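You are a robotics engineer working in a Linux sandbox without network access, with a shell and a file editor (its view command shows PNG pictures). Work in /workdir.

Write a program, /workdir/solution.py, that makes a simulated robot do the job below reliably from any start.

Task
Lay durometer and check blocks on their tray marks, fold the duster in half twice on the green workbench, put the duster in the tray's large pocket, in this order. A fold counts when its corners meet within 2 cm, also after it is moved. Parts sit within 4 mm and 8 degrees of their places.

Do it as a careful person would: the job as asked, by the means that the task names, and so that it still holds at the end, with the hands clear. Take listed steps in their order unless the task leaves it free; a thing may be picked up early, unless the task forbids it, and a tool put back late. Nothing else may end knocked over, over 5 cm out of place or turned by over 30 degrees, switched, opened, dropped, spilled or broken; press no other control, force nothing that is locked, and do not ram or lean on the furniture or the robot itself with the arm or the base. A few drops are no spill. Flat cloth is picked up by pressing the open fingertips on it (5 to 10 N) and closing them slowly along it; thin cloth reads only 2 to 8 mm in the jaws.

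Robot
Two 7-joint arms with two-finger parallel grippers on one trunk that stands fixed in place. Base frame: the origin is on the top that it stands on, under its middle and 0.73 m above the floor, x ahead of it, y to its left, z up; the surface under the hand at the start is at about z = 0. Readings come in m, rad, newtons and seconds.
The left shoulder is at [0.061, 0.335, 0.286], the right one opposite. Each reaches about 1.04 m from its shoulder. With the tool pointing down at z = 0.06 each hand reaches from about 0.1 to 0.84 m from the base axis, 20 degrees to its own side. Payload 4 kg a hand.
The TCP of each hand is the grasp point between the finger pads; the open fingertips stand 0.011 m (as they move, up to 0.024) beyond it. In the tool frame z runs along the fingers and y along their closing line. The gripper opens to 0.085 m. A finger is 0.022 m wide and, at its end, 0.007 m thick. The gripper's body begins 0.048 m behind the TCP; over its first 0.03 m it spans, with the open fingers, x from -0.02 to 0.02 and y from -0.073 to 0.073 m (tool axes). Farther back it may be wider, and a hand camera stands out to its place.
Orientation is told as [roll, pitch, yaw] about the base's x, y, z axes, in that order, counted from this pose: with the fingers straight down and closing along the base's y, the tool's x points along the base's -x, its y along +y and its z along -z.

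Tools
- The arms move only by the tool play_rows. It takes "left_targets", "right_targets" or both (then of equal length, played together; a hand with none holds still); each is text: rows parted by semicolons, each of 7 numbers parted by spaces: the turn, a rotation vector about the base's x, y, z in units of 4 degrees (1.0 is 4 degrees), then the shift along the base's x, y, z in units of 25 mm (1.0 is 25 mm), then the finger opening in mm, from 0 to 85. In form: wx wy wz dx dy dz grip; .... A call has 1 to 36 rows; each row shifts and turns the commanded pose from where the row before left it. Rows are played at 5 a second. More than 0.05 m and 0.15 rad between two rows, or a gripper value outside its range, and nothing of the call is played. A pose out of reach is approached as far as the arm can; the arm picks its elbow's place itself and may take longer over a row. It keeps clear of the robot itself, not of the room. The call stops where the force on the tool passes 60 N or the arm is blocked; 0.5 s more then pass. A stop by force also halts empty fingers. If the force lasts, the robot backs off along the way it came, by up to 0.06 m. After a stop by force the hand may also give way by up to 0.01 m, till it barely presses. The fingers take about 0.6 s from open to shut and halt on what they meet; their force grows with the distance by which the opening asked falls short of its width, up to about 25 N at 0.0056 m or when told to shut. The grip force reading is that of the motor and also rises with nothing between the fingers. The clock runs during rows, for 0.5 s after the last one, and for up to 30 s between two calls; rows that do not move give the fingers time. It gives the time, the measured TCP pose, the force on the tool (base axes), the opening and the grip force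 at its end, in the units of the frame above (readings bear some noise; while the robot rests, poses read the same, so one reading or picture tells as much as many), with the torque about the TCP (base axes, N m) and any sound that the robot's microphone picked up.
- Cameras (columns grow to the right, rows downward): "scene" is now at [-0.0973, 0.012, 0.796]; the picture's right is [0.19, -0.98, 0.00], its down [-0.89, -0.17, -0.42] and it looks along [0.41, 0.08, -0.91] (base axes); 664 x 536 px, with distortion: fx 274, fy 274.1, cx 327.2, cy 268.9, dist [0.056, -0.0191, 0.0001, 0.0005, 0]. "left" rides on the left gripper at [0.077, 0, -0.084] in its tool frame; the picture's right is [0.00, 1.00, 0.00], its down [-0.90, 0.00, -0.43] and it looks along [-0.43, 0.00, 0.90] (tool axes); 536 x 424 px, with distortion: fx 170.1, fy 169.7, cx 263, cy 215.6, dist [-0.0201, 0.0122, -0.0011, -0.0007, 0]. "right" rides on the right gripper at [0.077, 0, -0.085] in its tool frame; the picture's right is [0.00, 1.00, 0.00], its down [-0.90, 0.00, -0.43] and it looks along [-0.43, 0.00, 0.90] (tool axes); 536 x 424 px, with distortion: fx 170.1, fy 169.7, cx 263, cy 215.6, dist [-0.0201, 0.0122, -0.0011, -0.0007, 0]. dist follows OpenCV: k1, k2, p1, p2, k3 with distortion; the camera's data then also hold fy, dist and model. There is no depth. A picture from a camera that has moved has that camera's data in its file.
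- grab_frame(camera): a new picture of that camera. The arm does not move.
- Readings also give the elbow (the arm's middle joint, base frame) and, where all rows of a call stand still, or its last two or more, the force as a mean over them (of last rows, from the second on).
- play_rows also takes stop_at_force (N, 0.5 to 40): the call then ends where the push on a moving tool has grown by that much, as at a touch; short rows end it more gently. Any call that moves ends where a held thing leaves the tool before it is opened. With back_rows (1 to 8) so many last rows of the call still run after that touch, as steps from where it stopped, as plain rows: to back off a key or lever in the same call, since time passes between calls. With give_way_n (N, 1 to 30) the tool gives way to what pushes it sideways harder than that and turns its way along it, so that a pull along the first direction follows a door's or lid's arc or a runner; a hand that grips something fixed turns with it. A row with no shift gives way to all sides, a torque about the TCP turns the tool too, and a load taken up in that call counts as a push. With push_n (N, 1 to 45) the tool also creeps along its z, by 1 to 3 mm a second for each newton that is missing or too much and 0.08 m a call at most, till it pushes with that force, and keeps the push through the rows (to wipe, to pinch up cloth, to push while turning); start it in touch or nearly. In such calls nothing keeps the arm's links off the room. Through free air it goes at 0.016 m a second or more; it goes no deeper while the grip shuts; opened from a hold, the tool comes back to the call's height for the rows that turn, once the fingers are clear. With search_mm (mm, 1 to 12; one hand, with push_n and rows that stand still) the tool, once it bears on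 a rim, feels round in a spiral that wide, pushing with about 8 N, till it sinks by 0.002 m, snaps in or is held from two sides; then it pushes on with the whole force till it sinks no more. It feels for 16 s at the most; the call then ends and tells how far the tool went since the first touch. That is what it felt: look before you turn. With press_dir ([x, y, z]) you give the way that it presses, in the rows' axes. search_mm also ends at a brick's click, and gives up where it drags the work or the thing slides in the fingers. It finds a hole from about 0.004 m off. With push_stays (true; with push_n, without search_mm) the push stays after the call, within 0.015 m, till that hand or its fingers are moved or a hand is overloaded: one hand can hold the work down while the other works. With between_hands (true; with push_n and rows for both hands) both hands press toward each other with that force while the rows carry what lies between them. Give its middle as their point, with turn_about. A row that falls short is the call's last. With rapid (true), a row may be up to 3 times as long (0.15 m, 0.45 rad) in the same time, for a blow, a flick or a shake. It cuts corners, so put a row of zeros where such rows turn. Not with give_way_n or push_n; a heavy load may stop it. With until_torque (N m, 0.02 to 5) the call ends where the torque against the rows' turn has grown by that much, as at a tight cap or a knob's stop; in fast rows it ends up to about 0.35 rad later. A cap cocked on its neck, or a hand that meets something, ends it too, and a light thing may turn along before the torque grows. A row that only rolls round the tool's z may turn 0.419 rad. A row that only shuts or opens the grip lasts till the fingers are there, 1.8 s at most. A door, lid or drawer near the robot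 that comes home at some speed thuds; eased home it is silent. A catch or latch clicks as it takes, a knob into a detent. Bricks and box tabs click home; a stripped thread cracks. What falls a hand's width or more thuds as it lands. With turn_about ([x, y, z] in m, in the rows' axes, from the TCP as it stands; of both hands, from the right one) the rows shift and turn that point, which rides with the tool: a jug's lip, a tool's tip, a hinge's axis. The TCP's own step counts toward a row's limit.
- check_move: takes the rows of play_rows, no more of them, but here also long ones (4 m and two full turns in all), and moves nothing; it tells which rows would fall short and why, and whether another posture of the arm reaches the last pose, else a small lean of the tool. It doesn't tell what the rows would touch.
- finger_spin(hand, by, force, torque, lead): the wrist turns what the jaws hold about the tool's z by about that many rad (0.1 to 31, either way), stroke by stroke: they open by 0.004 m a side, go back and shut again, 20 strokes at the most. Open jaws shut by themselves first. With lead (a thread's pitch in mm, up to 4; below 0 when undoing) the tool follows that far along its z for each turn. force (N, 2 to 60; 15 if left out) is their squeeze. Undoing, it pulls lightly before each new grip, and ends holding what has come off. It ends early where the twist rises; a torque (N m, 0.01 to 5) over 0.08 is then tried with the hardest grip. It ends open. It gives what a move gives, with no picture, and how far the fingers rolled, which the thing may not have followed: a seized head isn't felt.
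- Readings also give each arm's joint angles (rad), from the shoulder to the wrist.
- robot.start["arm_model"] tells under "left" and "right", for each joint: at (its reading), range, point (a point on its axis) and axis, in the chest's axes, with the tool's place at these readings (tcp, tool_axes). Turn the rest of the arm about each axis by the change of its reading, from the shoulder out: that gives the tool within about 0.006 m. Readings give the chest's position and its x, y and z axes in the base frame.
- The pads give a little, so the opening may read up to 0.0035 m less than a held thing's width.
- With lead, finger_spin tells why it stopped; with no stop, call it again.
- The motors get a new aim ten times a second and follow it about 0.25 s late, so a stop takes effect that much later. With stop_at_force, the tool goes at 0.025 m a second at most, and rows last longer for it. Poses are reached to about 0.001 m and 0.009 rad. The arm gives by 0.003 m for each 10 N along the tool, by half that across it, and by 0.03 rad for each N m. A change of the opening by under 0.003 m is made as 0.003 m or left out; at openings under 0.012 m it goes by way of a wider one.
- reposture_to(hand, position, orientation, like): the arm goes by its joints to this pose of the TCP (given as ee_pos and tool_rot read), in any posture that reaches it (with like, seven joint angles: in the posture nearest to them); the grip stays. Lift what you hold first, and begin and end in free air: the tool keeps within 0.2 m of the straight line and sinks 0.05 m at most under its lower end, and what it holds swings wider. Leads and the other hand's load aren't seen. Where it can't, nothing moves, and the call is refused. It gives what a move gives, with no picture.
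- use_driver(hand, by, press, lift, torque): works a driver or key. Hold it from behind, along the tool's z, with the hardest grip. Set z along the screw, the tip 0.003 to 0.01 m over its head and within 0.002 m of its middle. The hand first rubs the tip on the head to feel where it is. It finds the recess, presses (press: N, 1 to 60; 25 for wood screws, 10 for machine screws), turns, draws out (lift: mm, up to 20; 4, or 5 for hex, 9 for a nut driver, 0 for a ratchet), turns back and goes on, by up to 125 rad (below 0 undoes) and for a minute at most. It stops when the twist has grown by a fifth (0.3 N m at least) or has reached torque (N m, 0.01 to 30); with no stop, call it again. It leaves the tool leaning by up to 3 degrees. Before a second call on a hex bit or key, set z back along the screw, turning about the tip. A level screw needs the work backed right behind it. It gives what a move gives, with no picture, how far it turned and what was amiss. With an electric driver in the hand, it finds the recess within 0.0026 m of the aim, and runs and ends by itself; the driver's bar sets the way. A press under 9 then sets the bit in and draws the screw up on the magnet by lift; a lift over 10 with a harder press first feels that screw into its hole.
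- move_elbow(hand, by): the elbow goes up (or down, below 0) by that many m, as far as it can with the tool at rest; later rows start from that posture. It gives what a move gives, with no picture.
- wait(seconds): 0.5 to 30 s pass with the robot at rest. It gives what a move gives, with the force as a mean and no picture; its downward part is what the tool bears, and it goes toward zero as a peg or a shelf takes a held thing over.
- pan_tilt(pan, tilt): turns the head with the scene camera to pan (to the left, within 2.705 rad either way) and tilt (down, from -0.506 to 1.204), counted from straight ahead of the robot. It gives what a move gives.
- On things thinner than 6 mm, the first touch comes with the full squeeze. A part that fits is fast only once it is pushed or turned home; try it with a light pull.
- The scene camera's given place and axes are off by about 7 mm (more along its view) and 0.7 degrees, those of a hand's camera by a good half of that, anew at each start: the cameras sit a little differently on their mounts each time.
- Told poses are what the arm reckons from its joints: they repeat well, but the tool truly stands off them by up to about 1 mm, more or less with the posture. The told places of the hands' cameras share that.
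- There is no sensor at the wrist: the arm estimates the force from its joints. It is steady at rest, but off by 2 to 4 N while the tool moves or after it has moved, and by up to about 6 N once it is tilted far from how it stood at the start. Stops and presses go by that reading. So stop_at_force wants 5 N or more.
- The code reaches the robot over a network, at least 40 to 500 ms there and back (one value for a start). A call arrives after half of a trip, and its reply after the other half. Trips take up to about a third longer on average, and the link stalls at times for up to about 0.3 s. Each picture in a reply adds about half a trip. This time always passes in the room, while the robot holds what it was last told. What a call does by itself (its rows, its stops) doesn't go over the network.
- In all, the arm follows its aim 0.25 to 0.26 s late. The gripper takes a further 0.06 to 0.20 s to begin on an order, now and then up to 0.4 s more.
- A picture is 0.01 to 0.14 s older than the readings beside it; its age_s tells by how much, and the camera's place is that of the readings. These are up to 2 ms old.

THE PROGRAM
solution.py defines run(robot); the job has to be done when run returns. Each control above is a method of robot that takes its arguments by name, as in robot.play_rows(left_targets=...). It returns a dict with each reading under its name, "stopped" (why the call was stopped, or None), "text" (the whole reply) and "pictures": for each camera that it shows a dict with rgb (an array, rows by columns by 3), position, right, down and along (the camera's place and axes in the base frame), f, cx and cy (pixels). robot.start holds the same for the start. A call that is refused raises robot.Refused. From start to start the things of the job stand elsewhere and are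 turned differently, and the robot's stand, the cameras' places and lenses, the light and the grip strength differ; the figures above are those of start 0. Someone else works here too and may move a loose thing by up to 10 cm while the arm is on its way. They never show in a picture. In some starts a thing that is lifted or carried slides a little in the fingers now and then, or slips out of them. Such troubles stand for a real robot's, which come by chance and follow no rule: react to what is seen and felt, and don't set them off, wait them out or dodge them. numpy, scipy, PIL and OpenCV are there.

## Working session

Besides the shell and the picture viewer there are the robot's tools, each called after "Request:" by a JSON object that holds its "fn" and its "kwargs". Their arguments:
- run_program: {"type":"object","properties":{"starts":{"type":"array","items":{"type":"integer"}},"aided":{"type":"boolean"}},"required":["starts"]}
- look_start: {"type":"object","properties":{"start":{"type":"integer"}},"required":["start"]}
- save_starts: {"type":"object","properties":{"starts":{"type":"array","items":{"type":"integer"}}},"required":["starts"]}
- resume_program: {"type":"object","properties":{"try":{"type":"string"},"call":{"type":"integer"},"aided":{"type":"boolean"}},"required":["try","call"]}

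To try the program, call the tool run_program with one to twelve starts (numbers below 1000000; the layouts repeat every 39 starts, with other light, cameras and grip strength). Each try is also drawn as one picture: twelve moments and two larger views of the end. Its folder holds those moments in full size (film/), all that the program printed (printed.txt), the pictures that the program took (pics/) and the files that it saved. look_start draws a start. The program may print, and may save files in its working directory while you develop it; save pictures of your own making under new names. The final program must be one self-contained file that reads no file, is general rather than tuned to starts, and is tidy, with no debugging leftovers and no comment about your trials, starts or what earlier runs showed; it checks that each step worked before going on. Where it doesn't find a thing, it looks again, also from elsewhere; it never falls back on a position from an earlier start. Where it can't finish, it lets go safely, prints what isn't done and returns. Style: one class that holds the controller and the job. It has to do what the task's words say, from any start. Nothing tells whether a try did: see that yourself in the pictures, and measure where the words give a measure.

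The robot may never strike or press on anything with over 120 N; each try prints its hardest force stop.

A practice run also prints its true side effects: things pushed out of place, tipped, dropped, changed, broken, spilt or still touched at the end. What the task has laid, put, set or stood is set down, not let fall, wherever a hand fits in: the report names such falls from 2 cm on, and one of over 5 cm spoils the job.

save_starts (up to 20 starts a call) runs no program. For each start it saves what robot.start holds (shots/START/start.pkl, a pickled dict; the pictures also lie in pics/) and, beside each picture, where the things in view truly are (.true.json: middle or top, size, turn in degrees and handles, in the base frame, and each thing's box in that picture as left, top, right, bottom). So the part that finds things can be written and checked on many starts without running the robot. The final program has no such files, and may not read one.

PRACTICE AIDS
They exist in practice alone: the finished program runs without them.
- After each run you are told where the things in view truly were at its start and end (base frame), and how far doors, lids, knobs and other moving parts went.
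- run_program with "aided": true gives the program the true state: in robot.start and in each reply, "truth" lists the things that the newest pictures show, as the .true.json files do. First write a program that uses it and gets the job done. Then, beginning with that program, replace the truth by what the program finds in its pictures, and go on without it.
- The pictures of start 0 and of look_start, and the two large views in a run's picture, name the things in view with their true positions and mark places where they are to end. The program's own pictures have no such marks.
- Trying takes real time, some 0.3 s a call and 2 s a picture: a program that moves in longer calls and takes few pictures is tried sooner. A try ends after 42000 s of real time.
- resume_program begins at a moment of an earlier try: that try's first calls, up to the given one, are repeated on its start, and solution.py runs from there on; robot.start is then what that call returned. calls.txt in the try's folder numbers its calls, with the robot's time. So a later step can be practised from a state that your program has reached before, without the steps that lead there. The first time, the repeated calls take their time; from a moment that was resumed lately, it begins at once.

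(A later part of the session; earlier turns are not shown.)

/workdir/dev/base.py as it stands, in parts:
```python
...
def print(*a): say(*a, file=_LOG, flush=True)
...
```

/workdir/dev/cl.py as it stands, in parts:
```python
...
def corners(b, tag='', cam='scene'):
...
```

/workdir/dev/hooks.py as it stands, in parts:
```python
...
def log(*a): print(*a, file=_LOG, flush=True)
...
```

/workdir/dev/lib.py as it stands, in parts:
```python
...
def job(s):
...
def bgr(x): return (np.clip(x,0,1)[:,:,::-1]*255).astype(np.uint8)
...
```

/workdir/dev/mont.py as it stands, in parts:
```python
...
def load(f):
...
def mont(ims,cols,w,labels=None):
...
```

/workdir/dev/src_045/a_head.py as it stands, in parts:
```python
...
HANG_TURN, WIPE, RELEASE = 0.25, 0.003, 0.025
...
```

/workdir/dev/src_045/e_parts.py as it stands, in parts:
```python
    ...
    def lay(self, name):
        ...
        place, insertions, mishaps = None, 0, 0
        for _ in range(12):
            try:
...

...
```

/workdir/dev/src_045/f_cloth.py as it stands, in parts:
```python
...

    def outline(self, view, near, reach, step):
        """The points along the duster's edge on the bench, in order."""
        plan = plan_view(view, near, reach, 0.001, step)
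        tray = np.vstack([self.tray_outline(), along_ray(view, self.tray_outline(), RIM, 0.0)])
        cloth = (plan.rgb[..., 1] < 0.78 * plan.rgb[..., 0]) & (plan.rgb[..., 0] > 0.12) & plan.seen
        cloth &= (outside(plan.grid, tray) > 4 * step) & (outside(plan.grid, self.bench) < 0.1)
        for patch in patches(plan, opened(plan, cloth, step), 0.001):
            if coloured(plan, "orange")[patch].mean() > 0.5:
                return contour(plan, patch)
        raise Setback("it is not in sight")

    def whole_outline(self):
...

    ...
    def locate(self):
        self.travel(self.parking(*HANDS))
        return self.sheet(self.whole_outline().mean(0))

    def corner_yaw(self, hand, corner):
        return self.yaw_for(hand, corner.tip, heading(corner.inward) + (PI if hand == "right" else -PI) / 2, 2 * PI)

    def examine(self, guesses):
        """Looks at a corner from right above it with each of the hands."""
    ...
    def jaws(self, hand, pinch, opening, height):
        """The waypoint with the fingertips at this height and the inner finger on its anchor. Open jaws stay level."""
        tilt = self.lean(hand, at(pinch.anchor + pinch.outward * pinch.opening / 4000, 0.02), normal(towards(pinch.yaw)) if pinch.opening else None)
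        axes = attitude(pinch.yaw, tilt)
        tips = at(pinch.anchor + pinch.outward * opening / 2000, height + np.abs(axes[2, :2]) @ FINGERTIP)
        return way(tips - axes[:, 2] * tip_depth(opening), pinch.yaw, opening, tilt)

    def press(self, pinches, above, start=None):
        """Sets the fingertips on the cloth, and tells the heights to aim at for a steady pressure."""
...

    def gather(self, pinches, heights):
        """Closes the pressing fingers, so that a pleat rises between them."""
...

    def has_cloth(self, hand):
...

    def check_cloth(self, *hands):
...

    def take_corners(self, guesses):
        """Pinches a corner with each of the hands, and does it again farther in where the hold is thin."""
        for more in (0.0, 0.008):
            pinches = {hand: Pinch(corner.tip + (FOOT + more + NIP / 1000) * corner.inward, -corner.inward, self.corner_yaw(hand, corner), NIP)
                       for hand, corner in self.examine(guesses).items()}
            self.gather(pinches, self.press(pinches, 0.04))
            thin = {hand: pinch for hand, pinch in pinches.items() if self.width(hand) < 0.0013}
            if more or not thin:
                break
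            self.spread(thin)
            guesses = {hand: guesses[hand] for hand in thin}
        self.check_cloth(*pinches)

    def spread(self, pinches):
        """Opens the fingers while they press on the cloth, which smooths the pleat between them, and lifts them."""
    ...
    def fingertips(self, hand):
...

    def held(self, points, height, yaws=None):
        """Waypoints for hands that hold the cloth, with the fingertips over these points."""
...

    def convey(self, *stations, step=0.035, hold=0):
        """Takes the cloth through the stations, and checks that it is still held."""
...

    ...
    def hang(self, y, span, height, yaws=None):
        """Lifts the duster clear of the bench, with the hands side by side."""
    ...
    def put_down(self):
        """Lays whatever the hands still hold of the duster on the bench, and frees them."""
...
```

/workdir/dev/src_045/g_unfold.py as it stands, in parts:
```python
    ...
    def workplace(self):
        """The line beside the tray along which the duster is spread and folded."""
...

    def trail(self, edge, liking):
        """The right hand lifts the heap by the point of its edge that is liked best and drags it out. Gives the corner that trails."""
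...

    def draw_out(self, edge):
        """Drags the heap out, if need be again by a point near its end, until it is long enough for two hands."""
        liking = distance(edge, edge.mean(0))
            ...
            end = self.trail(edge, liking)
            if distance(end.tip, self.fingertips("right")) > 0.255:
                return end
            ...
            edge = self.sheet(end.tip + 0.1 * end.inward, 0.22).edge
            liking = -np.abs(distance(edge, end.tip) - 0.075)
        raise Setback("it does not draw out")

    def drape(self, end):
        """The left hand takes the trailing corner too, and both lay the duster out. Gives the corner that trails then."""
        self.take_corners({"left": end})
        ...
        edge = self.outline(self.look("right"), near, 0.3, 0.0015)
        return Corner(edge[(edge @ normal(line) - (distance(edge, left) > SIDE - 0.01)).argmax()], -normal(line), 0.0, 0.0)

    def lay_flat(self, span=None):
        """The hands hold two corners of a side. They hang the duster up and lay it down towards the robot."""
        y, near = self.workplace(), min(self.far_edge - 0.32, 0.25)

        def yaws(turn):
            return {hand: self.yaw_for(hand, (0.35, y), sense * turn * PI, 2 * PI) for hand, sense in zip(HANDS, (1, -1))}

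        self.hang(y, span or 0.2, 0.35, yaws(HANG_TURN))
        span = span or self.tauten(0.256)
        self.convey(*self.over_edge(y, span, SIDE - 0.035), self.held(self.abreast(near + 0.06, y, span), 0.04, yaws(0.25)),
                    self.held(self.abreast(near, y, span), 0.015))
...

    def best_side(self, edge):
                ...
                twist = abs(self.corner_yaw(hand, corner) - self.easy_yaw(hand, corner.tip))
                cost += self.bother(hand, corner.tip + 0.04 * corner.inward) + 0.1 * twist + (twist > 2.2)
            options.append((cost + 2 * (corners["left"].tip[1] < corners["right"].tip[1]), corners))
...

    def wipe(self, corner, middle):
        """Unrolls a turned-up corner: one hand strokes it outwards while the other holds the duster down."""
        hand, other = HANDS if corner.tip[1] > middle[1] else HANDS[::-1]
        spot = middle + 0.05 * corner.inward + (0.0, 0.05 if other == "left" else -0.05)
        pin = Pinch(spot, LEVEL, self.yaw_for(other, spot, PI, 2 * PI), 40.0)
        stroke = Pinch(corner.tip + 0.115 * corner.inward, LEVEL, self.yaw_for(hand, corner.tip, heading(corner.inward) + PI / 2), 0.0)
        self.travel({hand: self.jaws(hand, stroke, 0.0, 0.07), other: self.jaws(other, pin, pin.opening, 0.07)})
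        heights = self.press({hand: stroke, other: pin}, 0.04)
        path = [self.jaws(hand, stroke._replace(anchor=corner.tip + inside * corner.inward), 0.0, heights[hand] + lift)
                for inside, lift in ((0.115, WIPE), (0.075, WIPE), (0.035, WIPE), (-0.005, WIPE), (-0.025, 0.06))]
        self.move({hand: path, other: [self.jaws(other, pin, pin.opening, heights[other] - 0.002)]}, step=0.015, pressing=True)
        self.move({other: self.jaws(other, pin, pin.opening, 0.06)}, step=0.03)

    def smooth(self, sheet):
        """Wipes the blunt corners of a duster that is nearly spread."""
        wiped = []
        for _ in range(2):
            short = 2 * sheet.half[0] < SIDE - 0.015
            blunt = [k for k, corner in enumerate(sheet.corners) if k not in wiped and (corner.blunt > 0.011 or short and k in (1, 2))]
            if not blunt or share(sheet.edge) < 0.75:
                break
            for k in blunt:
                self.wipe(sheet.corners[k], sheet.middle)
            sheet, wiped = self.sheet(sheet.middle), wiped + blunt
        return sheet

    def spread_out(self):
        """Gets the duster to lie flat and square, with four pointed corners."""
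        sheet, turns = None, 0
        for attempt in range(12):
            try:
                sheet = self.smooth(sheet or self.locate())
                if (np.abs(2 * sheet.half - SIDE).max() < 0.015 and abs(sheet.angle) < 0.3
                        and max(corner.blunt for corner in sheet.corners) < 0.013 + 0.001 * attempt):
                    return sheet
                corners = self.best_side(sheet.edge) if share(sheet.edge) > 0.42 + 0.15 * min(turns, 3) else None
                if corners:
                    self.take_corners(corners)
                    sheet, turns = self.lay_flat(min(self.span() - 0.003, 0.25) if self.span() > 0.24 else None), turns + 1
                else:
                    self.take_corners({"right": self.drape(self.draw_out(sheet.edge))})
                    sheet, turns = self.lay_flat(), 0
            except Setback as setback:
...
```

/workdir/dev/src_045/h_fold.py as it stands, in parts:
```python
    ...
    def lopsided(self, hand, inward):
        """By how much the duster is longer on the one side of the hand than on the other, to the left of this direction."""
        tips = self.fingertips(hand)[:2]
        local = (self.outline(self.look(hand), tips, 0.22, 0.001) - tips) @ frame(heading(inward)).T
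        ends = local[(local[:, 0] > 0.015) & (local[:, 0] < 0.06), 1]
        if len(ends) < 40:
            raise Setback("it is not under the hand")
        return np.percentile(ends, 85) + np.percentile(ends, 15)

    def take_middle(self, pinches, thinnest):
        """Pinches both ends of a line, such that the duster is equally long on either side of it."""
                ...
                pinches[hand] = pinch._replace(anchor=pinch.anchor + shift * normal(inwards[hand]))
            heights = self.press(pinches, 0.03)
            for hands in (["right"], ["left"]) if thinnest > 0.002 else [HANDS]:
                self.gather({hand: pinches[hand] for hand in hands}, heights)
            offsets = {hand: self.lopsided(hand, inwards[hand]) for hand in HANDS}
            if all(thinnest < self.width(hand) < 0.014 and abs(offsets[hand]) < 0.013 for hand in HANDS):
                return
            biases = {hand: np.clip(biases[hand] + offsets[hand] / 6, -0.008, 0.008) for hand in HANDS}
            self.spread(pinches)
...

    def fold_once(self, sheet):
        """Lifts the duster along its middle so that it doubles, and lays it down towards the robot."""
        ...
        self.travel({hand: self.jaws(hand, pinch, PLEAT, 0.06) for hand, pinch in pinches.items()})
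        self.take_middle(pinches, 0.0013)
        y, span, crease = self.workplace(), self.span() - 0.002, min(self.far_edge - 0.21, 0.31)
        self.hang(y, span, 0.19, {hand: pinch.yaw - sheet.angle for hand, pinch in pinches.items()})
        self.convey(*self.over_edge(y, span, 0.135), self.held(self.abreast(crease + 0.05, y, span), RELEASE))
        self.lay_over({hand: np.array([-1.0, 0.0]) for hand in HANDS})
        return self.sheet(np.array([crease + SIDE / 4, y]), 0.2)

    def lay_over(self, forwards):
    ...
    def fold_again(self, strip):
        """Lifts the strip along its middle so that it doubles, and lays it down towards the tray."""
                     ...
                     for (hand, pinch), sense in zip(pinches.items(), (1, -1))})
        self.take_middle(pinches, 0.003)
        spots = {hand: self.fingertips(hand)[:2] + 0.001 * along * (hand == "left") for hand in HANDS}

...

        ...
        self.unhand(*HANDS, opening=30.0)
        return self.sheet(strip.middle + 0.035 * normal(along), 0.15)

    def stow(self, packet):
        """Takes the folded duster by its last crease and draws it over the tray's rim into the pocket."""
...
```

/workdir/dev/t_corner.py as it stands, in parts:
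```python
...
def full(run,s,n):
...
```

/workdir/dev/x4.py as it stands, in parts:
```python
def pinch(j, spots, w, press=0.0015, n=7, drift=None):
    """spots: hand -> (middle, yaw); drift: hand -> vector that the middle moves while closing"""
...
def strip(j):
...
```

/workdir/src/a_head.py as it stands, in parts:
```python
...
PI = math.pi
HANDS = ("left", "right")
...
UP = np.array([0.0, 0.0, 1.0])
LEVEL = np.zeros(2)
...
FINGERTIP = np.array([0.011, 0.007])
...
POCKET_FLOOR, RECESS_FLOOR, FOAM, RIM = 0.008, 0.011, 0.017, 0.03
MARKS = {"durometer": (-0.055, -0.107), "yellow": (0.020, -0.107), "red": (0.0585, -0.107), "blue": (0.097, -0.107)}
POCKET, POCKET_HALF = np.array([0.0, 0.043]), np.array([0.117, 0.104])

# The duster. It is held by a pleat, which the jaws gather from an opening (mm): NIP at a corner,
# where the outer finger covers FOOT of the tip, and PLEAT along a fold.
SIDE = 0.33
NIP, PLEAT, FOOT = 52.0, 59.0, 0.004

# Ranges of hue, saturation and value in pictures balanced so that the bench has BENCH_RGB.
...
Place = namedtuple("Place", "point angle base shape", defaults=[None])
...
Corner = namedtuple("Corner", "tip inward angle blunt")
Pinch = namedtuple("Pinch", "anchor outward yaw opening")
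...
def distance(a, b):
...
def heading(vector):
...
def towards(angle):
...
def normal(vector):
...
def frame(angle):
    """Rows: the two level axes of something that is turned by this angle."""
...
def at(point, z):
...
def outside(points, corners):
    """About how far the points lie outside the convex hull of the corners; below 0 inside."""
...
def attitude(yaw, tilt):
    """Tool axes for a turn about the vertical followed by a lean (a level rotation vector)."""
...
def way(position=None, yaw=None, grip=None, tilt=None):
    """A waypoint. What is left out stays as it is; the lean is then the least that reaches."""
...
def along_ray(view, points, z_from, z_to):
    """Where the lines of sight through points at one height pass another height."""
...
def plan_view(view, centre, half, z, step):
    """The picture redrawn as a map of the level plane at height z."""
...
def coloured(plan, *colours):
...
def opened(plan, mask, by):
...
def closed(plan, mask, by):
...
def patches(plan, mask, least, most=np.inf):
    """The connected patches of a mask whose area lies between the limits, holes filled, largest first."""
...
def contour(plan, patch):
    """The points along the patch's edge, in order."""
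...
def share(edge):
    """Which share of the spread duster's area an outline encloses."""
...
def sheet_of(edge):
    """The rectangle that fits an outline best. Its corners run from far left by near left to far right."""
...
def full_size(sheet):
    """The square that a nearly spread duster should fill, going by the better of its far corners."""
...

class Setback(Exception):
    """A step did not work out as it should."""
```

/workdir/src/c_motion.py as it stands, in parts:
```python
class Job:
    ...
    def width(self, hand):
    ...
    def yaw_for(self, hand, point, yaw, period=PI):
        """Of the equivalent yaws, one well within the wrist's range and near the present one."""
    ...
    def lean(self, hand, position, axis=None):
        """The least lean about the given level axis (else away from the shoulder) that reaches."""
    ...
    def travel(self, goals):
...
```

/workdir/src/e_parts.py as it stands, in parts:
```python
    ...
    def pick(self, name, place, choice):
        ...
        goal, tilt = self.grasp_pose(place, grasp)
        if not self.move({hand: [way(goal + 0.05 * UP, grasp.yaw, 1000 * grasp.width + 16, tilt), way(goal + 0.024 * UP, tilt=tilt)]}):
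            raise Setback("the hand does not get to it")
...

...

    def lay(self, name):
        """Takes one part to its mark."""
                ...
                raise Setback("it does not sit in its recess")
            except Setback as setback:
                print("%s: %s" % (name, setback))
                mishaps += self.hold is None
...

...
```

View /workdir/v/a.png

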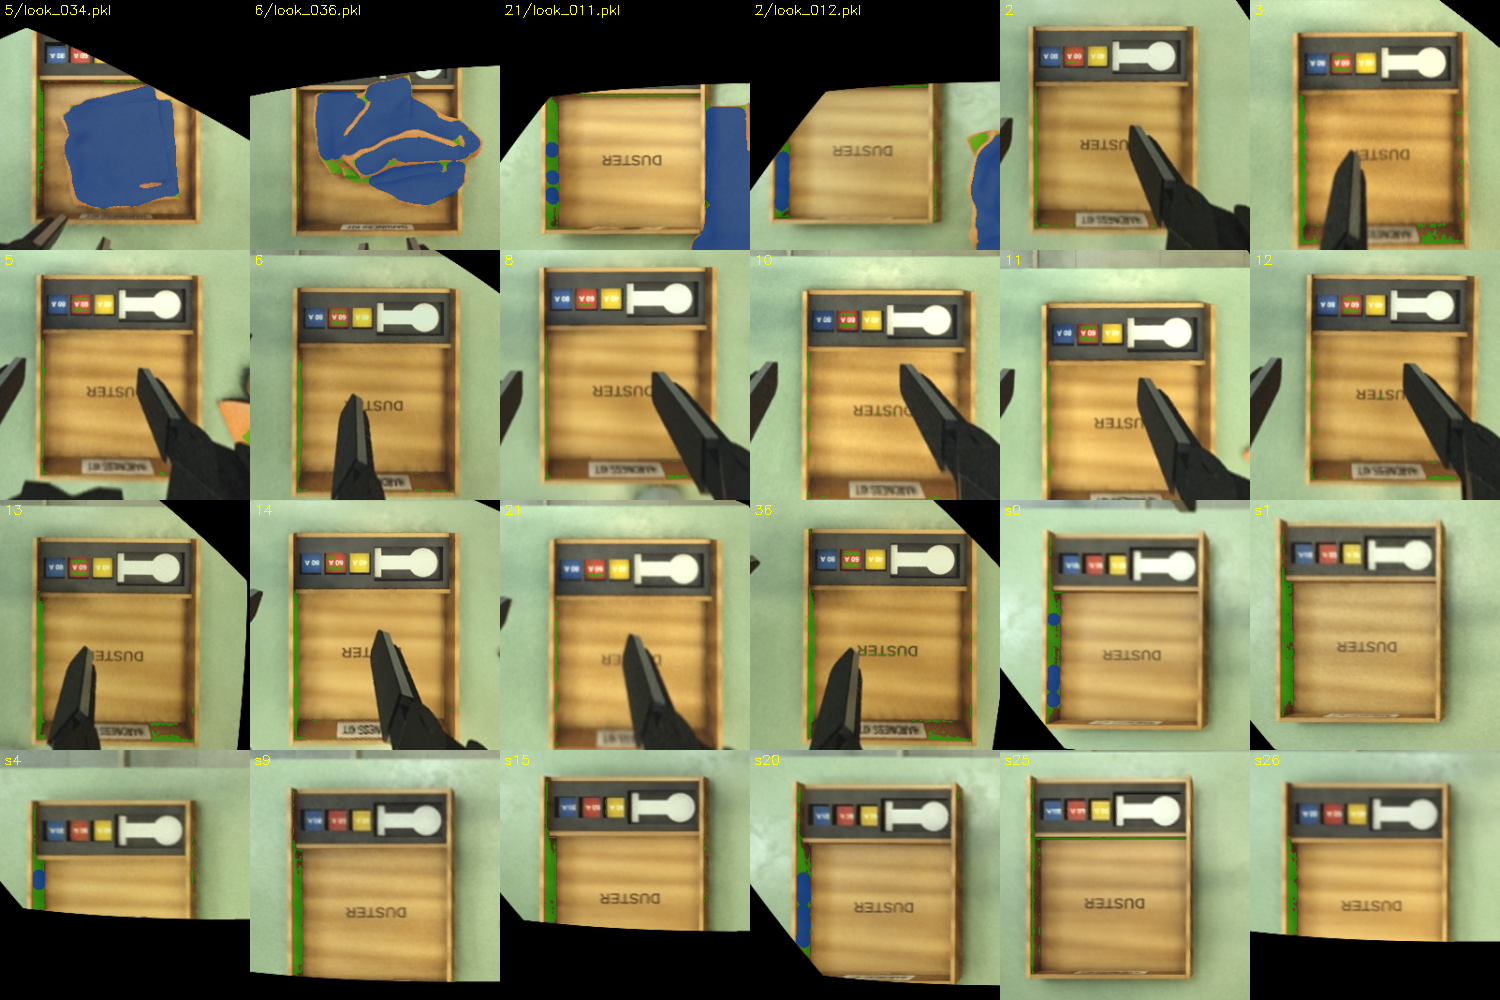

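```bash
cd /workdir/runs; ls 042_start11 | grep -v look_; ls | wc -l; python3 - <<'E'
import glob,pickle,re,numpy as np
for r in sorted(glob.glob('/workdir/runs/04[1-5]_start*')):
    first={};last={}
    fs=sorted(glob.glob(r+'/look_*.pkl'))
    tr=[];du=[]
    for f in fs[:60]:
        d=pickle.load(open(f,'rb'))
        for t in d.get('truth',[]):
            if t['name']=='wooden kit tray': tr.append((f[-7:-4],t['centre'][:2],t['yaw']))
    if tr:
        m=max(np.linalg.norm(np.array(t[1])-tr[0][1]) for t in tr)
        if m>.002: print(r[-12:],round(m,3),tr[0],tr[-1])
E
head -30 042_start11/calls.txt | cut -c1-200
```

```text
calls.txt
film
film.png
log.txt
pics
printed.txt
solution.py
112
1 5.0 s play_rows
2 5.0 s grab_frame
3 7.7 s play_rows
4 7.8 s grab_frame
5 10.4 s play_rows
6 10.5 s grab_frame
7 13.0 s play_rows
8 13.0 s grab_frame
9 15.5 s play_rows
10 15.5 s grab_frame
11 15.7 s grab_frame
12 15.9 s grab_frame
13 18.8 s play_rows
14 18.9 s grab_frame
15 20.2 s play_rows
16 20.3 s grab_frame
17 21.9 s play_rows
18 21.9 s grab_frame
19 23.8 s play_rows
20 25.4 s play_rows
21 27.0 s play_rows
22 28.0 s play_rows
23 30.5 s play_rows
24 31.4 s play_rows
25 33.2 s play_rows
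26 35.0 s play_rows
27 42.8 s play_rows
28 42.8 s grab_frame
29 44.6 s play_rows
30 46.1 s play_rows
```

```bash
cd /workdir; cat > dev/ed.py <<'E'
def sub(f, old, new, count=1):
    f='/workdir/'+f; s=open(f).read(); assert s.count(old)>=1, (f, old)
    assert count!=1 or s.count(old)==1, ('multi', f, old)
    open(f,'w').write(s.replace(old,new))
A,C,D,P,F,G,H,I='src/a_head.py','src/c_motion.py','src/d_vision.py','src/e_parts.py','src/f_cloth.py','src/g_unfold.py','src/h_fold.py','src/i_job.py'
E
cd dev; python3 - <<'E'
from ed import *
sub(P,'''        if not self.move({hand: [way(goal + 0.05 * UP, grasp.yaw, 1000 * grasp.width + 16, tilt)''','''        opening = 1000 * grasp.width + (16 if hand in self.calibrated else 26)
        if not self.move({hand: [way(goal + 0.05 * UP, grasp.yaw, opening, tilt)''')
sub(A,'''# The duster. It is held by a pleat, which the jaws gather from an opening (mm): NIP at a corner,
# where the outer finger covers FOOT of the tip, and PLEAT along a fold.
SIDE = 0.33
NIP, PLEAT, FOOT = 52.0, 59.0, 0.004
''','''# The duster. It is held by a pleat, which the jaws gather from an opening (mm): NIP at a corner, TOP for the upper
# of two layers and PLEAT along a fold. Fingers that wipe it stand AJAR, since shut ones would catch it.
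SIDE = 0.33
AJAR, TOP, NIP, PLEAT = 16.0, 40.0, 52.0, 59.0
''')
sub(A,'''class Setback(Exception):
    """A step did not work out as it should."""
''','''class Setback(Exception):
    """A step did not work out as it should."""


TROUBLES = (Setback, ValueError, IndexError, cv2.error)
''')
sub(P,'''            except Setback as setback:
                print("%s: %s" % (name, setback))''','''            except TROUBLES as setback:
                print("%s: %s" % (name, setback))''')
sub(F,'''    def outline(self, view, near, reach, step):
        """The points along the duster's edge on the bench, in order."""
        plan = plan_view(view, near, reach, 0.001, step)
        tray = np.vstack([self.tray_outline(), along_ray(view, self.tray_outline(), RIM, 0.0)])
        cloth = (plan.rgb[..., 1] < 0.78 * plan.rgb[..., 0]) & (plan.rgb[..., 0] > 0.12) & plan.seen
        cloth &= (outside(plan.grid, tray) > 4 * step) & (outside(plan.grid, self.bench) < 0.1)
        for patch in patches(plan, opened(plan, cloth, step), 0.001):
            if coloured(plan, "orange")[patch].mean() > 0.5:
                return contour(plan, patch)
        raise Setback("it is not in sight")
''','''    def outlines(self, view, near, reach, step):
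        """The points along the edge of each piece of the duster that shows on the bench, in order; the largest piece first."""
        plan = plan_view(view, near, reach, 0.001, step)
        tray = np.vstack([self.tray_outline(), along_ray(view, self.tray_outline(), RIM, 0.0)])
        cloth = (plan.rgb[..., 1] < 0.78 * plan.rgb[..., 0]) & (plan.rgb[..., 0] > 0.12) & plan.seen
        cloth &= (outside(plan.grid, tray) > 4 * step) & (outside(plan.grid, self.bench) < 0.1)
        orange = coloured(plan, "orange")
        edges = [contour(plan, patch) for patch in patches(plan, opened(plan, cloth, step), 0.001) if orange[patch].mean() > 0.5]
        if not edges:
            raise Setback("it is not in sight")
        return edges

    def outline(self, view, near, reach, step):
        return self.outlines(view, near, reach, step)[0]

    def outline_in_tray(self, view):
        """The outline of the duster where it lies on the tray's wood, which is less pure in colour. None if it doesn't."""
        plan = plan_view(view, self.in_tray(POCKET), 0.2, 0.015, 0.0015)
        red, green, blue = np.moveaxis(cv2.blur(plan.rgb, (3, 3)), -1, 0)
        cloth = opened(plan, (blue < 0.32 * red) & (green < 0.78 * red) & (red > 0.5), 0.003)
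        for patch in patches(plan, opened(plan, closed(plan, cloth, 0.006), 0.009), 0.004):
            if outside(plan.grid[patch], self.pocket_outline()).min() < -0.06:
                return contour(plan, patch)
        return None
''')
sub(F,'''        self.travel(self.parking(*HANDS))
        return self.sheet(self.whole_outline().mean(0))
''','''        self.travel(self.parking(*HANDS))
        edge = self.outline_in_tray(self.look("scene"))
        if edge is not None:
            self.fetch(edge)
        return self.sheet(self.whole_outline().mean(0))
''')
sub(F,'''        tilt = self.lean(hand, at(pinch.anchor + pinch.outward * pinch.opening / 4000, 0.02), normal(towards(pinch.yaw)) if pinch.opening else None)
        axes = attitude(pinch.yaw, tilt)
        tips = at(pinch.anchor + pinch.outward * opening / 2000, height + np.abs(axes[2, :2]) @ FINGERTIP)
''','''        axis = normal(towards(pinch.yaw)) if pinch.opening > AJAR else None
        tilt = self.lean(hand, at(pinch.anchor + pinch.outward * pinch.opening / 4000, 0.02), axis)
        axes = attitude(pinch.yaw, tilt)
        height += self.support(pinch.anchor) + np.abs(axes[2, :2]) @ (FINGERTIP + (0.0, opening / 2000))
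        tips = at(pinch.anchor + pinch.outward * opening / 2000, height)
''')
sub(F,'Open jaws stay level.','Wide jaws stay level.')
sub(F,'''    def take_corners(self, guesses):
        """Pinches a corner with each of the hands, and does it again farther in where the hold is thin."""
        for more in (0.0, 0.008):
            pinches = {hand: Pinch(corner.tip + (FOOT + more + NIP / 1000) * corner.inward, -corner.inward, self.corner_yaw(hand, corner), NIP)
                       for hand, corner in self.examine(guesses).items()}
            self.gather(pinches, self.press(pinches, 0.04))
            thin = {hand: pinch for hand, pinch in pinches.items() if self.width(hand) < 0.0013}
            if more or not thin:
                break
            self.spread(thin)
            guesses = {hand: guesses[hand] for hand in thin}
        self.check_cloth(*pinches)
''','''    def take_corners(self, guesses, doubled=False):
        """Pinches a corner with each of the hands. It does so again where the hold is thin, or is of both layers of a doubled duster."""
        styles = dict.fromkeys(guesses, (0.056, NIP))
        for last in (False, True):
            pinches = {hand: Pinch(corner.tip + styles[hand][0] * corner.inward, -corner.inward, self.corner_yaw(hand, corner), styles[hand][1])
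                       for hand, corner in self.examine({hand: guesses[hand] for hand in styles}).items()}
            self.gather(pinches, self.press(pinches, 0.04))
            styles = {hand: (0.064, NIP) for hand in pinches if self.width(hand) < 0.0013}
            styles.update({hand: (0.059, TOP) for hand in pinches if doubled and self.width(hand) > 0.0023})
            if last or not styles:
                break
            self.spread({hand: pinches[hand] for hand in styles})
        self.check_cloth(*guesses)
''')
sub(G,'''    def trail(self, edge, liking):''','''    def fetch(self, edge):
        """Lifts the duster out of the tray's pocket and lays it on the bench."""
        spots = (edge + edge.mean(0)) / 2
        spot = spots[distance(spots, self.in_tray(POCKET)).argmin()]
        pinches = {"left": Pinch(spot, LEVEL, self.yaw_for("left", spot, PI), PLEAT)}
        self.travel({"left": self.jaws("left", pinches["left"], PLEAT, 0.1)})
        self.gather(pinches, self.press(pinches, 0.07))
        self.convey(self.held({"left": spot}, 0.3))
        self.put_down()
        self.travel(self.parking("left"))

    def trail(self, edge, liking):''')
sub(G,'''        """Drags the heap out, if need be again by a point near its end, until it is long enough for two hands."""''','''        """Drags the heap out, if need be again by its end, until it is long enough for two hands."""''')
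sub(G,'self.fingertips("right")) > 0.255:','self.fingertips("right")) > 0.275:')
sub(G,'liking = -np.abs(distance(edge, end.tip) - 0.075)','liking = -distance(edge, end.tip)')
sub(G,'''and both lay the duster out. Gives the corner that trails then."""''','''and both lay the duster out. The right hand takes the corner that trails then."""''')
sub(G,'''        return Corner(edge[(edge @ normal(line) - (distance(edge, left) > SIDE - 0.01)).argmax()], -normal(line), 0.0, 0.0)
''','''        apex = edge[(edge @ normal(line) - (distance(edge, left) > SIDE - 0.01)).argmax()]
        if distance(apex, left) < 0.2:
            raise Setback("no other corner shows")
        self.take_corners({"right": Corner(apex, -normal(line), 0.0, 0.0)}, doubled=span > 0.355)
''')
sub(G,'''        y, near = self.workplace(), min(self.far_edge - 0.32, 0.25)

        def yaws(turn):
            return {hand: self.yaw_for(hand, (0.35, y), sense * turn * PI, 2 * PI) for hand, sense in zip(HANDS, (1, -1))}

        self.hang(y, span or 0.2, 0.35, yaws(HANG_TURN))
''','''        y, near = self.workplace(), min(self.far_edge - 0.32, 0.25)
        self.hang(y, span or 0.2, 0.35, {hand: self.yaw_for(hand, (0.35, y), sense * PI / 4, 2 * PI) for hand, sense in zip(HANDS, (1, -1))})
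''')
sub(G,'0.04, yaws(0.25)),','0.04),')
sub(G,'cost += self.bother(hand,','cost += 2 * self.bother(hand,')
sub(G,'''        spot = middle + 0.05 * corner.inward + (0.0, 0.05 if other == "left" else -0.05)
        pin = Pinch(spot, LEVEL, self.yaw_for(other, spot, PI, 2 * PI), 40.0)
        stroke = Pinch(corner.tip + 0.115 * corner.inward, LEVEL, self.yaw_for(hand, corner.tip, heading(corner.inward) + PI / 2), 0.0)
        self.travel({hand: self.jaws(hand, stroke, 0.0, 0.07), other: self.jaws(other, pin, pin.opening, 0.07)})
        heights = self.press({hand: stroke, other: pin}, 0.04)
        path = [self.jaws(hand, stroke._replace(anchor=corner.tip + inside * corner.inward), 0.0, heights[hand] + lift)
                for inside, lift in ((0.115, WIPE), (0.075, WIPE), (0.035, WIPE), (-0.005, WIPE), (-0.025, 0.06))]
''','''        spot, start = middle + 0.06 * corner.inward + (0.0, 0.05 if other == "left" else -0.05), np.clip(2 * corner.blunt + 0.04, 0.11, 0.16)
        pin = Pinch(spot, LEVEL, self.yaw_for(other, spot, PI, 2 * PI), 40.0)
        stroke = Pinch(corner.tip + start * corner.inward, LEVEL, self.yaw_for(hand, corner.tip, heading(corner.inward) + PI / 2), AJAR)
        self.travel({hand: self.jaws(hand, stroke, AJAR, 0.07), other: self.jaws(other, pin, pin.opening, 0.07)})
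        heights = self.press({hand: stroke, other: pin}, 0.04)
        path = [self.jaws(hand, stroke._replace(anchor=corner.tip + inside * corner.inward), AJAR, heights[hand] + lift)
                for inside, lift in [(inside, 0.003) for inside in np.linspace(start, -0.01, 4)] + [(-0.025, 0.06)]]
''')
sub(G,'''        wiped = []
        for _ in range(2):
            short = 2 * sheet.half[0] < SIDE - 0.015
            blunt = [k for k, corner in enumerate(sheet.corners) if k not in wiped and (corner.blunt > 0.011 or short and k in (1, 2))]
            if not blunt or share(sheet.edge) < 0.75:
                break
            for k in blunt:
                self.wipe(sheet.corners[k], sheet.middle)
            sheet, wiped = self.sheet(sheet.middle), wiped + blunt
        return sheet
''','''        for most in (0.012, 0.016, 0.016):
            square = full_size(sheet)
            blunt = [corner for corner in square.corners if corner.blunt > most]
            if not blunt or share(sheet.edge) < 0.72:
                break
            for corner in blunt:
                self.wipe(corner, square.middle)
            before, sheet = sheet, self.sheet(square.middle)
            if share(sheet.edge) < share(before.edge) + 0.005:
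                break
        return sheet
''')
sub(G,'''                if (np.abs(2 * sheet.half - SIDE).max() < 0.015 and abs(sheet.angle) < 0.3
                        and max(corner.blunt for corner in sheet.corners) < 0.013 + 0.001 * attempt):
                    return sheet
''','''                square = full_size(sheet)
                if share(sheet.edge) > 0.88 and abs(sheet.angle) < 0.3 and max(corner.blunt for corner in square.corners) < 0.016:
                    return square
''')
sub(G,'''                    self.take_corners(corners)
''','''                    self.take_corners(corners, doubled=share(sheet.edge) < 0.6)
''')
sub(G,'''                    self.take_corners({"right": self.drape(self.draw_out(sheet.edge))})
''','''                    self.drape(self.draw_out(sheet.edge))
''')
sub(G,'for attempt in range(12):','for _ in range(12):')
sub(G,'except Setback as setback:','except TROUBLES as setback:')
sub(H,'''        local = (self.outline(self.look(hand), tips, 0.22, 0.001) - tips) @ frame(heading(inward)).T
        ends = local[(local[:, 0] > 0.015) & (local[:, 0] < 0.06), 1]
        if len(ends) < 40:
            raise Setback("it is not under the hand")
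        return np.percentile(ends, 85) + np.percentile(ends, 15)

    def take_middle(self, pinches, thinnest):''','''        along, across = frame(heading(inward)) @ (np.vstack(self.outlines(self.look(hand), tips, 0.22, 0.001)) - tips).T
        rows = [across[np.abs(along - place) < 0.002] for place in np.arange(0.02, 0.056, 0.005)]
        if min(len(row) for row in rows) == 0:
            raise Setback("it is not under the hand")
        return np.median([row.max() + row.min() for row in rows])

    def take_middle(self, pinches, layers):''')
sub(H,'''            heights = self.press(pinches, 0.03)
            for hands in (["right"], ["left"]) if thinnest > 0.002 else [HANDS]:
                self.gather({hand: pinches[hand] for hand in hands}, heights)
            offsets = {hand: self.lopsided(hand, inwards[hand]) for hand in HANDS}
            if all(thinnest < self.width(hand) < 0.014 and abs(offsets[hand]) < 0.013 for hand in HANDS):
                return
''','''            self.gather(pinches, self.press(pinches, 0.03))
            offsets = {hand: self.lopsided(hand, inwards[hand]) for hand in HANDS}
            if (all(0.0005 + 0.0008 * layers < self.width(hand) < 0.014 and abs(offsets[hand]) < 0.01 + 0.004 * layers for hand in HANDS)
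                    and (layers == 1 or self.width("right") < 0.0065)):
                return
''')
sub(H,'self.take_middle(pinches, 0.0013)','self.take_middle(pinches, 1)')
sub(H,'self.take_middle(pinches, 0.003)','self.take_middle(pinches, 2)')
sub(H,'RELEASE))','0.016))')
sub(H,'''        return self.sheet(np.array([crease + SIDE / 4, y]), 0.2)
''','''        return self.checked(self.sheet(np.array([crease + SIDE / 4, y]), 0.2), (SIDE / 2, SIDE))
''')
sub(H,'''        return self.sheet(strip.middle + 0.035 * normal(along), 0.15)
''','''        return self.checked(self.sheet(strip.middle + 0.035 * normal(along), 0.15), (SIDE / 2, SIDE / 2))
''')
sub(H,'''    def fold_once(self, sheet):''','''    def checked(self, sheet, size):
        """A folded duster is no larger than its size, and fills it, only if its corners meet."""
        if np.abs(2 * sheet.half - size).max() > 0.022 or max(corner.blunt for corner in sheet.corners) > 0.03:
            raise Setback("its corners do not meet")
        return sheet

    def fold_once(self, sheet):''')
s=open('/workdir/'+H).read()
s+='''        edge = self.outline_in_tray(self.look_at("left", pocket, 0.2, ahead=0.06))
        if edge is None or outside(edge, self.pocket_outline()).max() > 0.005:
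            raise Setback("it does not lie in the pocket")
        self.checked(sheet_of(edge), (SIDE / 2, SIDE / 2))
'''
open('/workdir/'+H,'w').write(s)
open('/workdir/'+I,'w').write('''
    # --------------------------------------------------------------- the job

    def put_away(self):
        for _ in range(8):
            sheet = self.spread_out()
            try:
                packet = self.fold_again(self.fold_once(sheet))
                self.find_tray_by_parts()
                self.stow(packet)
                return
            except TROUBLES as setback:
                print("duster: %s" % setback)
                self.put_down()
        raise Setback("its folds did not come out right")

    def run(self):
        steps = [(self.survey, "finding the things"), (self.lay_parts, "laying the parts on their marks"),
                 (self.put_away, "folding the duster and putting it into the pocket")]
        try:
            while steps:
                steps[0][0]()
                steps.pop(0)
        except (*TROUBLES, self.robot.Refused) as setback:
            print("Not done: %s (%s)" % ("; ".join(words for _, words in steps), setback))
            if any(self.has_cloth(hand) for hand in HANDS) and not self.hold:
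                self.put_down()
            self.recover()
        self.travel(self.parking(*HANDS))


def run(robot):
    Job(robot).run()
''')
sub(P,'''    def lay(self, name):''','''    def find_tray_by_parts(self):
        """Finds the tray anew, by the parts that lie in it."""
        point = self.in_tray(MARKS["yellow"])
        view = self.look_at("left", point, 0.13, self.yaw_for("left", point, self.tray.angle + PI / 2))
        places = {name: self.part(view, name, Place(self.in_tray(MARKS[name]), 0.0, RECESS_FLOOR)) for name in ("durometer", "blue")}
        if all(places.values()):
            row = places["blue"].point - places["durometer"].point
            if abs(np.linalg.norm(row) - distance(MARKS["blue"], MARKS["durometer"])) < 0.006:
                self.note_mark("blue", Place(places["blue"].point, heading(row), RECESS_FLOOR))

    def lay(self, name):''')
E
cat /workdir/src/h_fold.py | sed -n 1,60p
```

```text
    # --------------------------------------------------------------- folding

    def lopsided(self, hand, inward):
        """By how much the duster is longer on the one side of the hand than on the other, to the left of this direction."""
        tips = self.fingertips(hand)[:2]
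        along, across = frame(heading(inward)) @ (np.vstack(self.outlines(self.look(hand), tips, 0.22, 0.001)) - tips).T
        rows = [across[np.abs(along - place) < 0.002] for place in np.arange(0.02, 0.056, 0.005)]
        if min(len(row) for row in rows) == 0:
            raise Setback("it is not under the hand")
        return np.median([row.max() + row.min() for row in rows])

    def take_middle(self, pinches, layers):
        """Pinches both ends of a line, such that the duster is equally long on either side of it."""
        line = unit(pinches["right"].anchor - pinches["left"].anchor)
        inwards, biases = {"left": line, "right": -line}, dict.fromkeys(HANDS, 0.0)
        for _ in range(4):
            self.move({hand: self.jaws(hand, pinch, PLEAT, 0.06) for hand, pinch in pinches.items()}, hold=1)
            for hand, pinch in pinches.items():
                shift = self.lopsided(hand, inwards[hand]) / 2 + biases[hand]
                pinches[hand] = pinch._replace(anchor=pinch.anchor + shift * normal(inwards[hand]))
            self.gather(pinches, self.press(pinches, 0.03))
            offsets = {hand: self.lopsided(hand, inwards[hand]) for hand in HANDS}
            if (all(0.0005 + 0.0008 * layers < self.width(hand) < 0.014 and abs(offsets[hand]) < 0.01 + 0.004 * layers for hand in HANDS)
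                    and (layers == 1 or self.width("right") < 0.0065)):
                return
            biases = {hand: np.clip(biases[hand] + offsets[hand] / 6, -0.008, 0.008) for hand in HANDS}
            self.spread(pinches)
        raise Setback("it was not pinched along its middle")

    def checked(self, sheet, size):
        """A folded duster is no larger than its size, and fills it, only if its corners meet."""
        if np.abs(2 * sheet.half - size).max() > 0.022 or max(corner.blunt for corner in sheet.corners) > 0.03:
            raise Setback("its corners do not meet")
        return sheet

    def fold_once(self, sheet):
        """Lifts the duster along its middle so that it doubles, and lays it down towards the robot."""
        across = normal(towards(sheet.angle))
        spots = {hand: sheet.middle + sense * (sheet.half[1] - 0.016) * across for hand, sense in zip(HANDS, (1, -1))}
        turns = {"left": PI / 2, "right": -PI / 2}
        pinches = {hand: Pinch(spots[hand], LEVEL, self.yaw_for(hand, spots[hand], sheet.angle + turns[hand], 2 * PI), PLEAT) for hand in HANDS}
        self.travel({hand: self.jaws(hand, pinch, PLEAT, 0.06) for hand, pinch in pinches.items()})
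        self.take_middle(pinches, 1)
        y, span, crease = self.workplace(), self.span() - 0.002, min(self.far_edge - 0.21, 0.31)
        self.hang(y, span, 0.19, {hand: pinch.yaw - sheet.angle for hand, pinch in pinches.items()})
        self.convey(*self.over_edge(y, span, 0.135), self.held(self.abreast(crease + 0.05, y, span), 0.016))
        self.lay_over({hand: np.array([-1.0, 0.0]) for hand in HANDS})
        return self.checked(self.sheet(np.array([crease + SIDE / 4, y]), 0.2), (SIDE / 2, SIDE))

    def lay_over(self, forwards):
        """Lets go of the pleats, and tips them over with the trailing finger."""
        tips = {hand: self.fingertips(hand)[:2] for hand in forwards}
        height = min(self.fingertips(hand)[2] for hand in forwards)
        yaws = {hand: self.pose(hand)[3] for hand in forwards}
        self.move({hand: [self.jaws(hand, Pinch(tips[hand] + ahead * forward, LEVEL, yaws[hand], 0.0), 30.0, z)
                          for ahead, z in ((0.0, height), (0.035, height - 0.004), (0.055, height - 0.018), (0.055, 0.07))]
                   for hand, forward in forwards.items()}, step=0.015)

    def fold_again(self, strip):
```

```bash
cd /workdir/dev; python3 - <<'E'
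from ed import *
sub(H,'y, span), 0.016))','y, span), 0.014))')
E
cat > t_lop.py <<'E'
from t_corner import *
for s in (5,6,14,36,13,3):
    for l in open('/workdir/runs/045_start%d/log.txt'%s):
        m=re.match(r'(\d+) lopsided \[(\w+) \[(\S+), (\S+)\]\] -> (\S+) view(\d+)',l)
        if not m: continue
        j,v,d=full('045',s,int(m[6])); j.state=d['state']; j.look=lambda c: v; inw=np.array([float(m[3]),float(m[4])])
        try: new=j.lopsided(m[2],inw)
        except Setback as e: new=np.nan
        T=[t for t in d['truth'] if t['name']=='duster']; tr=np.nan
        if T:
            C=np.array(T[0]['own_corners'])[:,:2]; L=(C-j.fingertips(m[2])[:2])@frame(heading(inw)).T
            if abs(inw[1])>.7: near=L[np.argsort(L[:,0])[:2],1]; tr=near.sum()
            else: tr=L[:,1].sum()/2
        print('%2d t%s %s w%4.1f old %5.1f new %5.1f true %5.1f'%(s,m[1],m[2][0],1000*j.width(m[2]),1000*float(m[5]),1000*new,1000*tr))
E
python3 t_lop.py | paste - -; cat > t_intray.py <<'E'
from t_corner import *
for s in range(39):
    j,d,T=job(s)
    try: j.survey()
    except Exception: continue
    for c in ('scene','left'):
        e=j.outline_in_tray(j.view(c,d['pictures'][c],j.gains[c]))
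        if e is not None: print('false',s,c,share(e))
for s,n in ((5,34),(6,36)):
    j,v,d=full('045',s,n); e=j.outline_in_tray(v); sh=sheet_of(e); print(share(e),sh.half*2,[c.blunt for c in sh.corners],outside(e,j.pocket_outline()).max())
E
python3 t_intray.py
```

```text
 5 t157 l w58.7 old -15.6 new -14.4 true  -9.7	 5 t157 r w59.7 old   7.3 new   7.3 true  13.2
 5 t162 l w 2.1 old  -6.1 new  -4.7 true   1.1	 5 t162 r w 2.5 old   5.5 new   5.9 true   6.7
 5 t183 l w58.7 old  -3.6 new  -3.5 true   2.1	 5 t183 r w59.3 old  -0.1 new  -1.0 true  -2.7
 5 t193 l w 2.5 old  -4.4 new  -5.8 true  -9.1	 5 t193 r w 2.9 old  11.6 new  11.2 true  14.6
 5 t205 l w57.6 old -13.9 new -13.3 true -29.7	 5 t205 r w58.0 old  23.7 new  23.9 true  33.3
 5 t214 l w 2.5 old   1.9 new   3.4 true  -9.1	 5 t214 r w 2.9 old  -3.8 new  -4.4 true   4.3
 5 t222 l w58.7 old   4.1 new   6.0 true -12.7	 5 t222 r w58.7 old  -7.5 new  -7.5 true   5.3
 5 t232 l w 3.6 old   2.3 new   2.7 true  -4.9	 5 t232 r w 4.0 old  -3.2 new  -4.6 true   2.4
 6 t235 l w59.3 old -10.1 new  -8.9 true -13.8	 6 t235 r w58.7 old   3.3 new   3.5 true  -1.0
 6 t241 l w 2.5 old  -9.0 new  -8.2 true -10.7	 6 t241 r w 2.1 old   7.8 new   7.3 true  -5.3
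 6 t262 l w59.3 old  -1.2 new  -1.1 true   4.9	 6 t262 r w58.7 old   0.7 new  -0.2 true  -3.6
 6 t271 l w 2.9 old   4.8 new   4.2 true   9.9	 6 t271 r w 2.9 old  -3.3 new  -2.8 true  -9.0
 6 t279 l w59.3 old   2.8 new   2.8 true  12.4	 6 t279 r w58.7 old  -0.4 new  -1.2 true  -9.2
 6 t289 l w 4.7 old  -1.2 new  -1.2 true   7.4	 6 t289 r w11.2 old  -3.4 new  -2.2 true  -8.5
14 t232 l w58.8 old  -9.0 new  -7.4 true  -3.2	14 t232 r w58.8 old  -7.2 new  -6.9 true  -6.9
14 t240 l w 2.0 old  -6.4 new  -5.6 true  -1.0	14 t240 r w 2.0 old   0.7 new   0.5 true  -0.3
14 t263 l w59.2 old  -7.5 new  -5.1 true   1.6	14 t263 r w58.8 old   0.6 new  -1.7 true  -1.2
14 t275 l w 3.6 old  52.8 new   5.1 true   4.8	14 t275 r w 2.8 old  -1.5 new  -1.0 true   2.4
14 t285 l w58.8 old  -6.5 new  -2.0 true   0.3	14 t285 r w59.2 old   3.5 new   2.4 true   6.3
14 t295 l w 2.8 old  48.3 new  -2.9 true  -5.8	14 t295 r w 3.6 old  -3.5 new  -4.0 true   2.1
14 t306 l w58.8 old  -8.7 new  -6.4 true -11.4	14 t306 r w58.8 old  -1.0 new  -1.0 true   6.7
14 t318 l w 2.8 old  53.6 new  -2.9 true -10.7	14 t318 r w10.4 old  -2.5 new  -2.4 true   4.6
14 t328 l w59.2 old  -5.7 new  -5.0 true -17.2	14 t328 r w57.6 old  -2.5 new  -2.5 true   6.5
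14 t340 l w 4.8 old  43.6 new -12.9 true -21.6	14 t340 r w 2.8 old  -4.4 new  -5.0 true   5.5
36 t177 l w58.9 old   5.0 new   4.5 true   5.9	36 t177 r w58.9 old -22.0 new -22.0 true -15.7
36 t183 l w 1.9 old   7.6 new   5.0 true   7.7	36 t183 r w 1.9 old  -8.4 new  -7.5 true  -2.0
36 t205 l w59.2 old  13.9 new  13.8 true   8.0	36 t205 r w59.2 old  -0.4 new -39.2 true  -9.3
36 t215 l w 2.9 old -159.6 new   7.2 true   1.8	36 t215 r w11.2 old  22.8 new -66.2 true -13.9
36 t225 l w58.9 old   6.6 new   6.6 true   2.9	36 t225 r w59.2 old  -6.2 new -45.4 true -17.1
36 t236 l w10.9 old   6.4 new  21.8 true  18.1	36 t236 r w12.5 old  24.3 new -13.1 true -21.8
36 t245 l w59.2 old  18.5 new  18.6 true  13.6	36 t245 r w58.9 old  -9.5 new -46.2 true -17.6
36 t254 l w 3.2 old 176.0 new  16.0 true  11.0	36 t254 r w11.5 old  26.5 new -77.8 true -26.2
36 t263 l w59.2 old  14.0 new  14.4 true   7.8	36 t263 r w58.9 old -16.6 new -54.8 true -24.7
36 t273 l w 5.8 old -148.2 new -19.0 true -12.7	36 t273 r w 3.2 old -14.3 new -14.8 true -32.6
 3 t324 l w58.7 old  -0.9 new  -0.6 true   6.6	 3 t324 r w59.2 old  15.2 new  15.5 true  20.6
 3 t332 l w 2.0 old -12.3 new -12.0 true  -4.2	 3 t332 r w 3.2 old   4.3 new   5.5 true  11.9
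0.2599999988243355 [0.1758 0.1668] [np.float64(0.017388449493215833), np.float64(0.016391282164967373), np.float64(0.010061428591697522), np.float64(0.017218408239615075)] -0.0024315140044205985
0.30683884527565797 [0.149 0.243] [np.float64(0.051533321115006143), np.float64(0.024795158707489735), np.float64(0.023459144533032623), np.float64(0.005047493701935198)] 0.047645126324031936
```

```bash
cd /workdir/dev; grep "^20[0-9] lopsided\|^21[0-9] lopsided" ../runs/045_start36/log.txt | cut -c1-80; cat > t.py <<'E'
from t_corner import *
ims=[]
for s,n in ((36,20),(36,22),(36,21)):
    j,v,d=full('045',s,n); j.state=d['state']; tips=j.fingertips(d['camera'])[:2]
    P=plan_view(v,tips,.22,.001,.001); im=bgr(P.rgb)
    for e in j.outlines(v,tips,.22,.001):
        for p in ((e-tips+.22)/.001).round().astype(int): im[min(p[0],439),min(p[1],439)]=(255,0,0)
    ims.append(im[::-1,::-1].copy())
cv2.imwrite('/workdir/v/a.png',mont(ims,3,440,['a','b','c']))
E
python3 t.py
```

```text
205 lopsided [left [0.998, 0.068]] -> 0.0139 view20 (481 -47 1) (487 -56 1) (508
205 lopsided [right [-0.998, -0.068]] -> -0.0004 view21 (481 -47 1) (487 -56 1) 
215 lopsided [left [0.998, 0.068]] -> -0.1596 view22 (482 -68 1) (488 -77 2) (50
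215 lopsided [right [-0.998, -0.068]] -> 0.0228 view23 (482 -68 1) (488 -77 2) (
```

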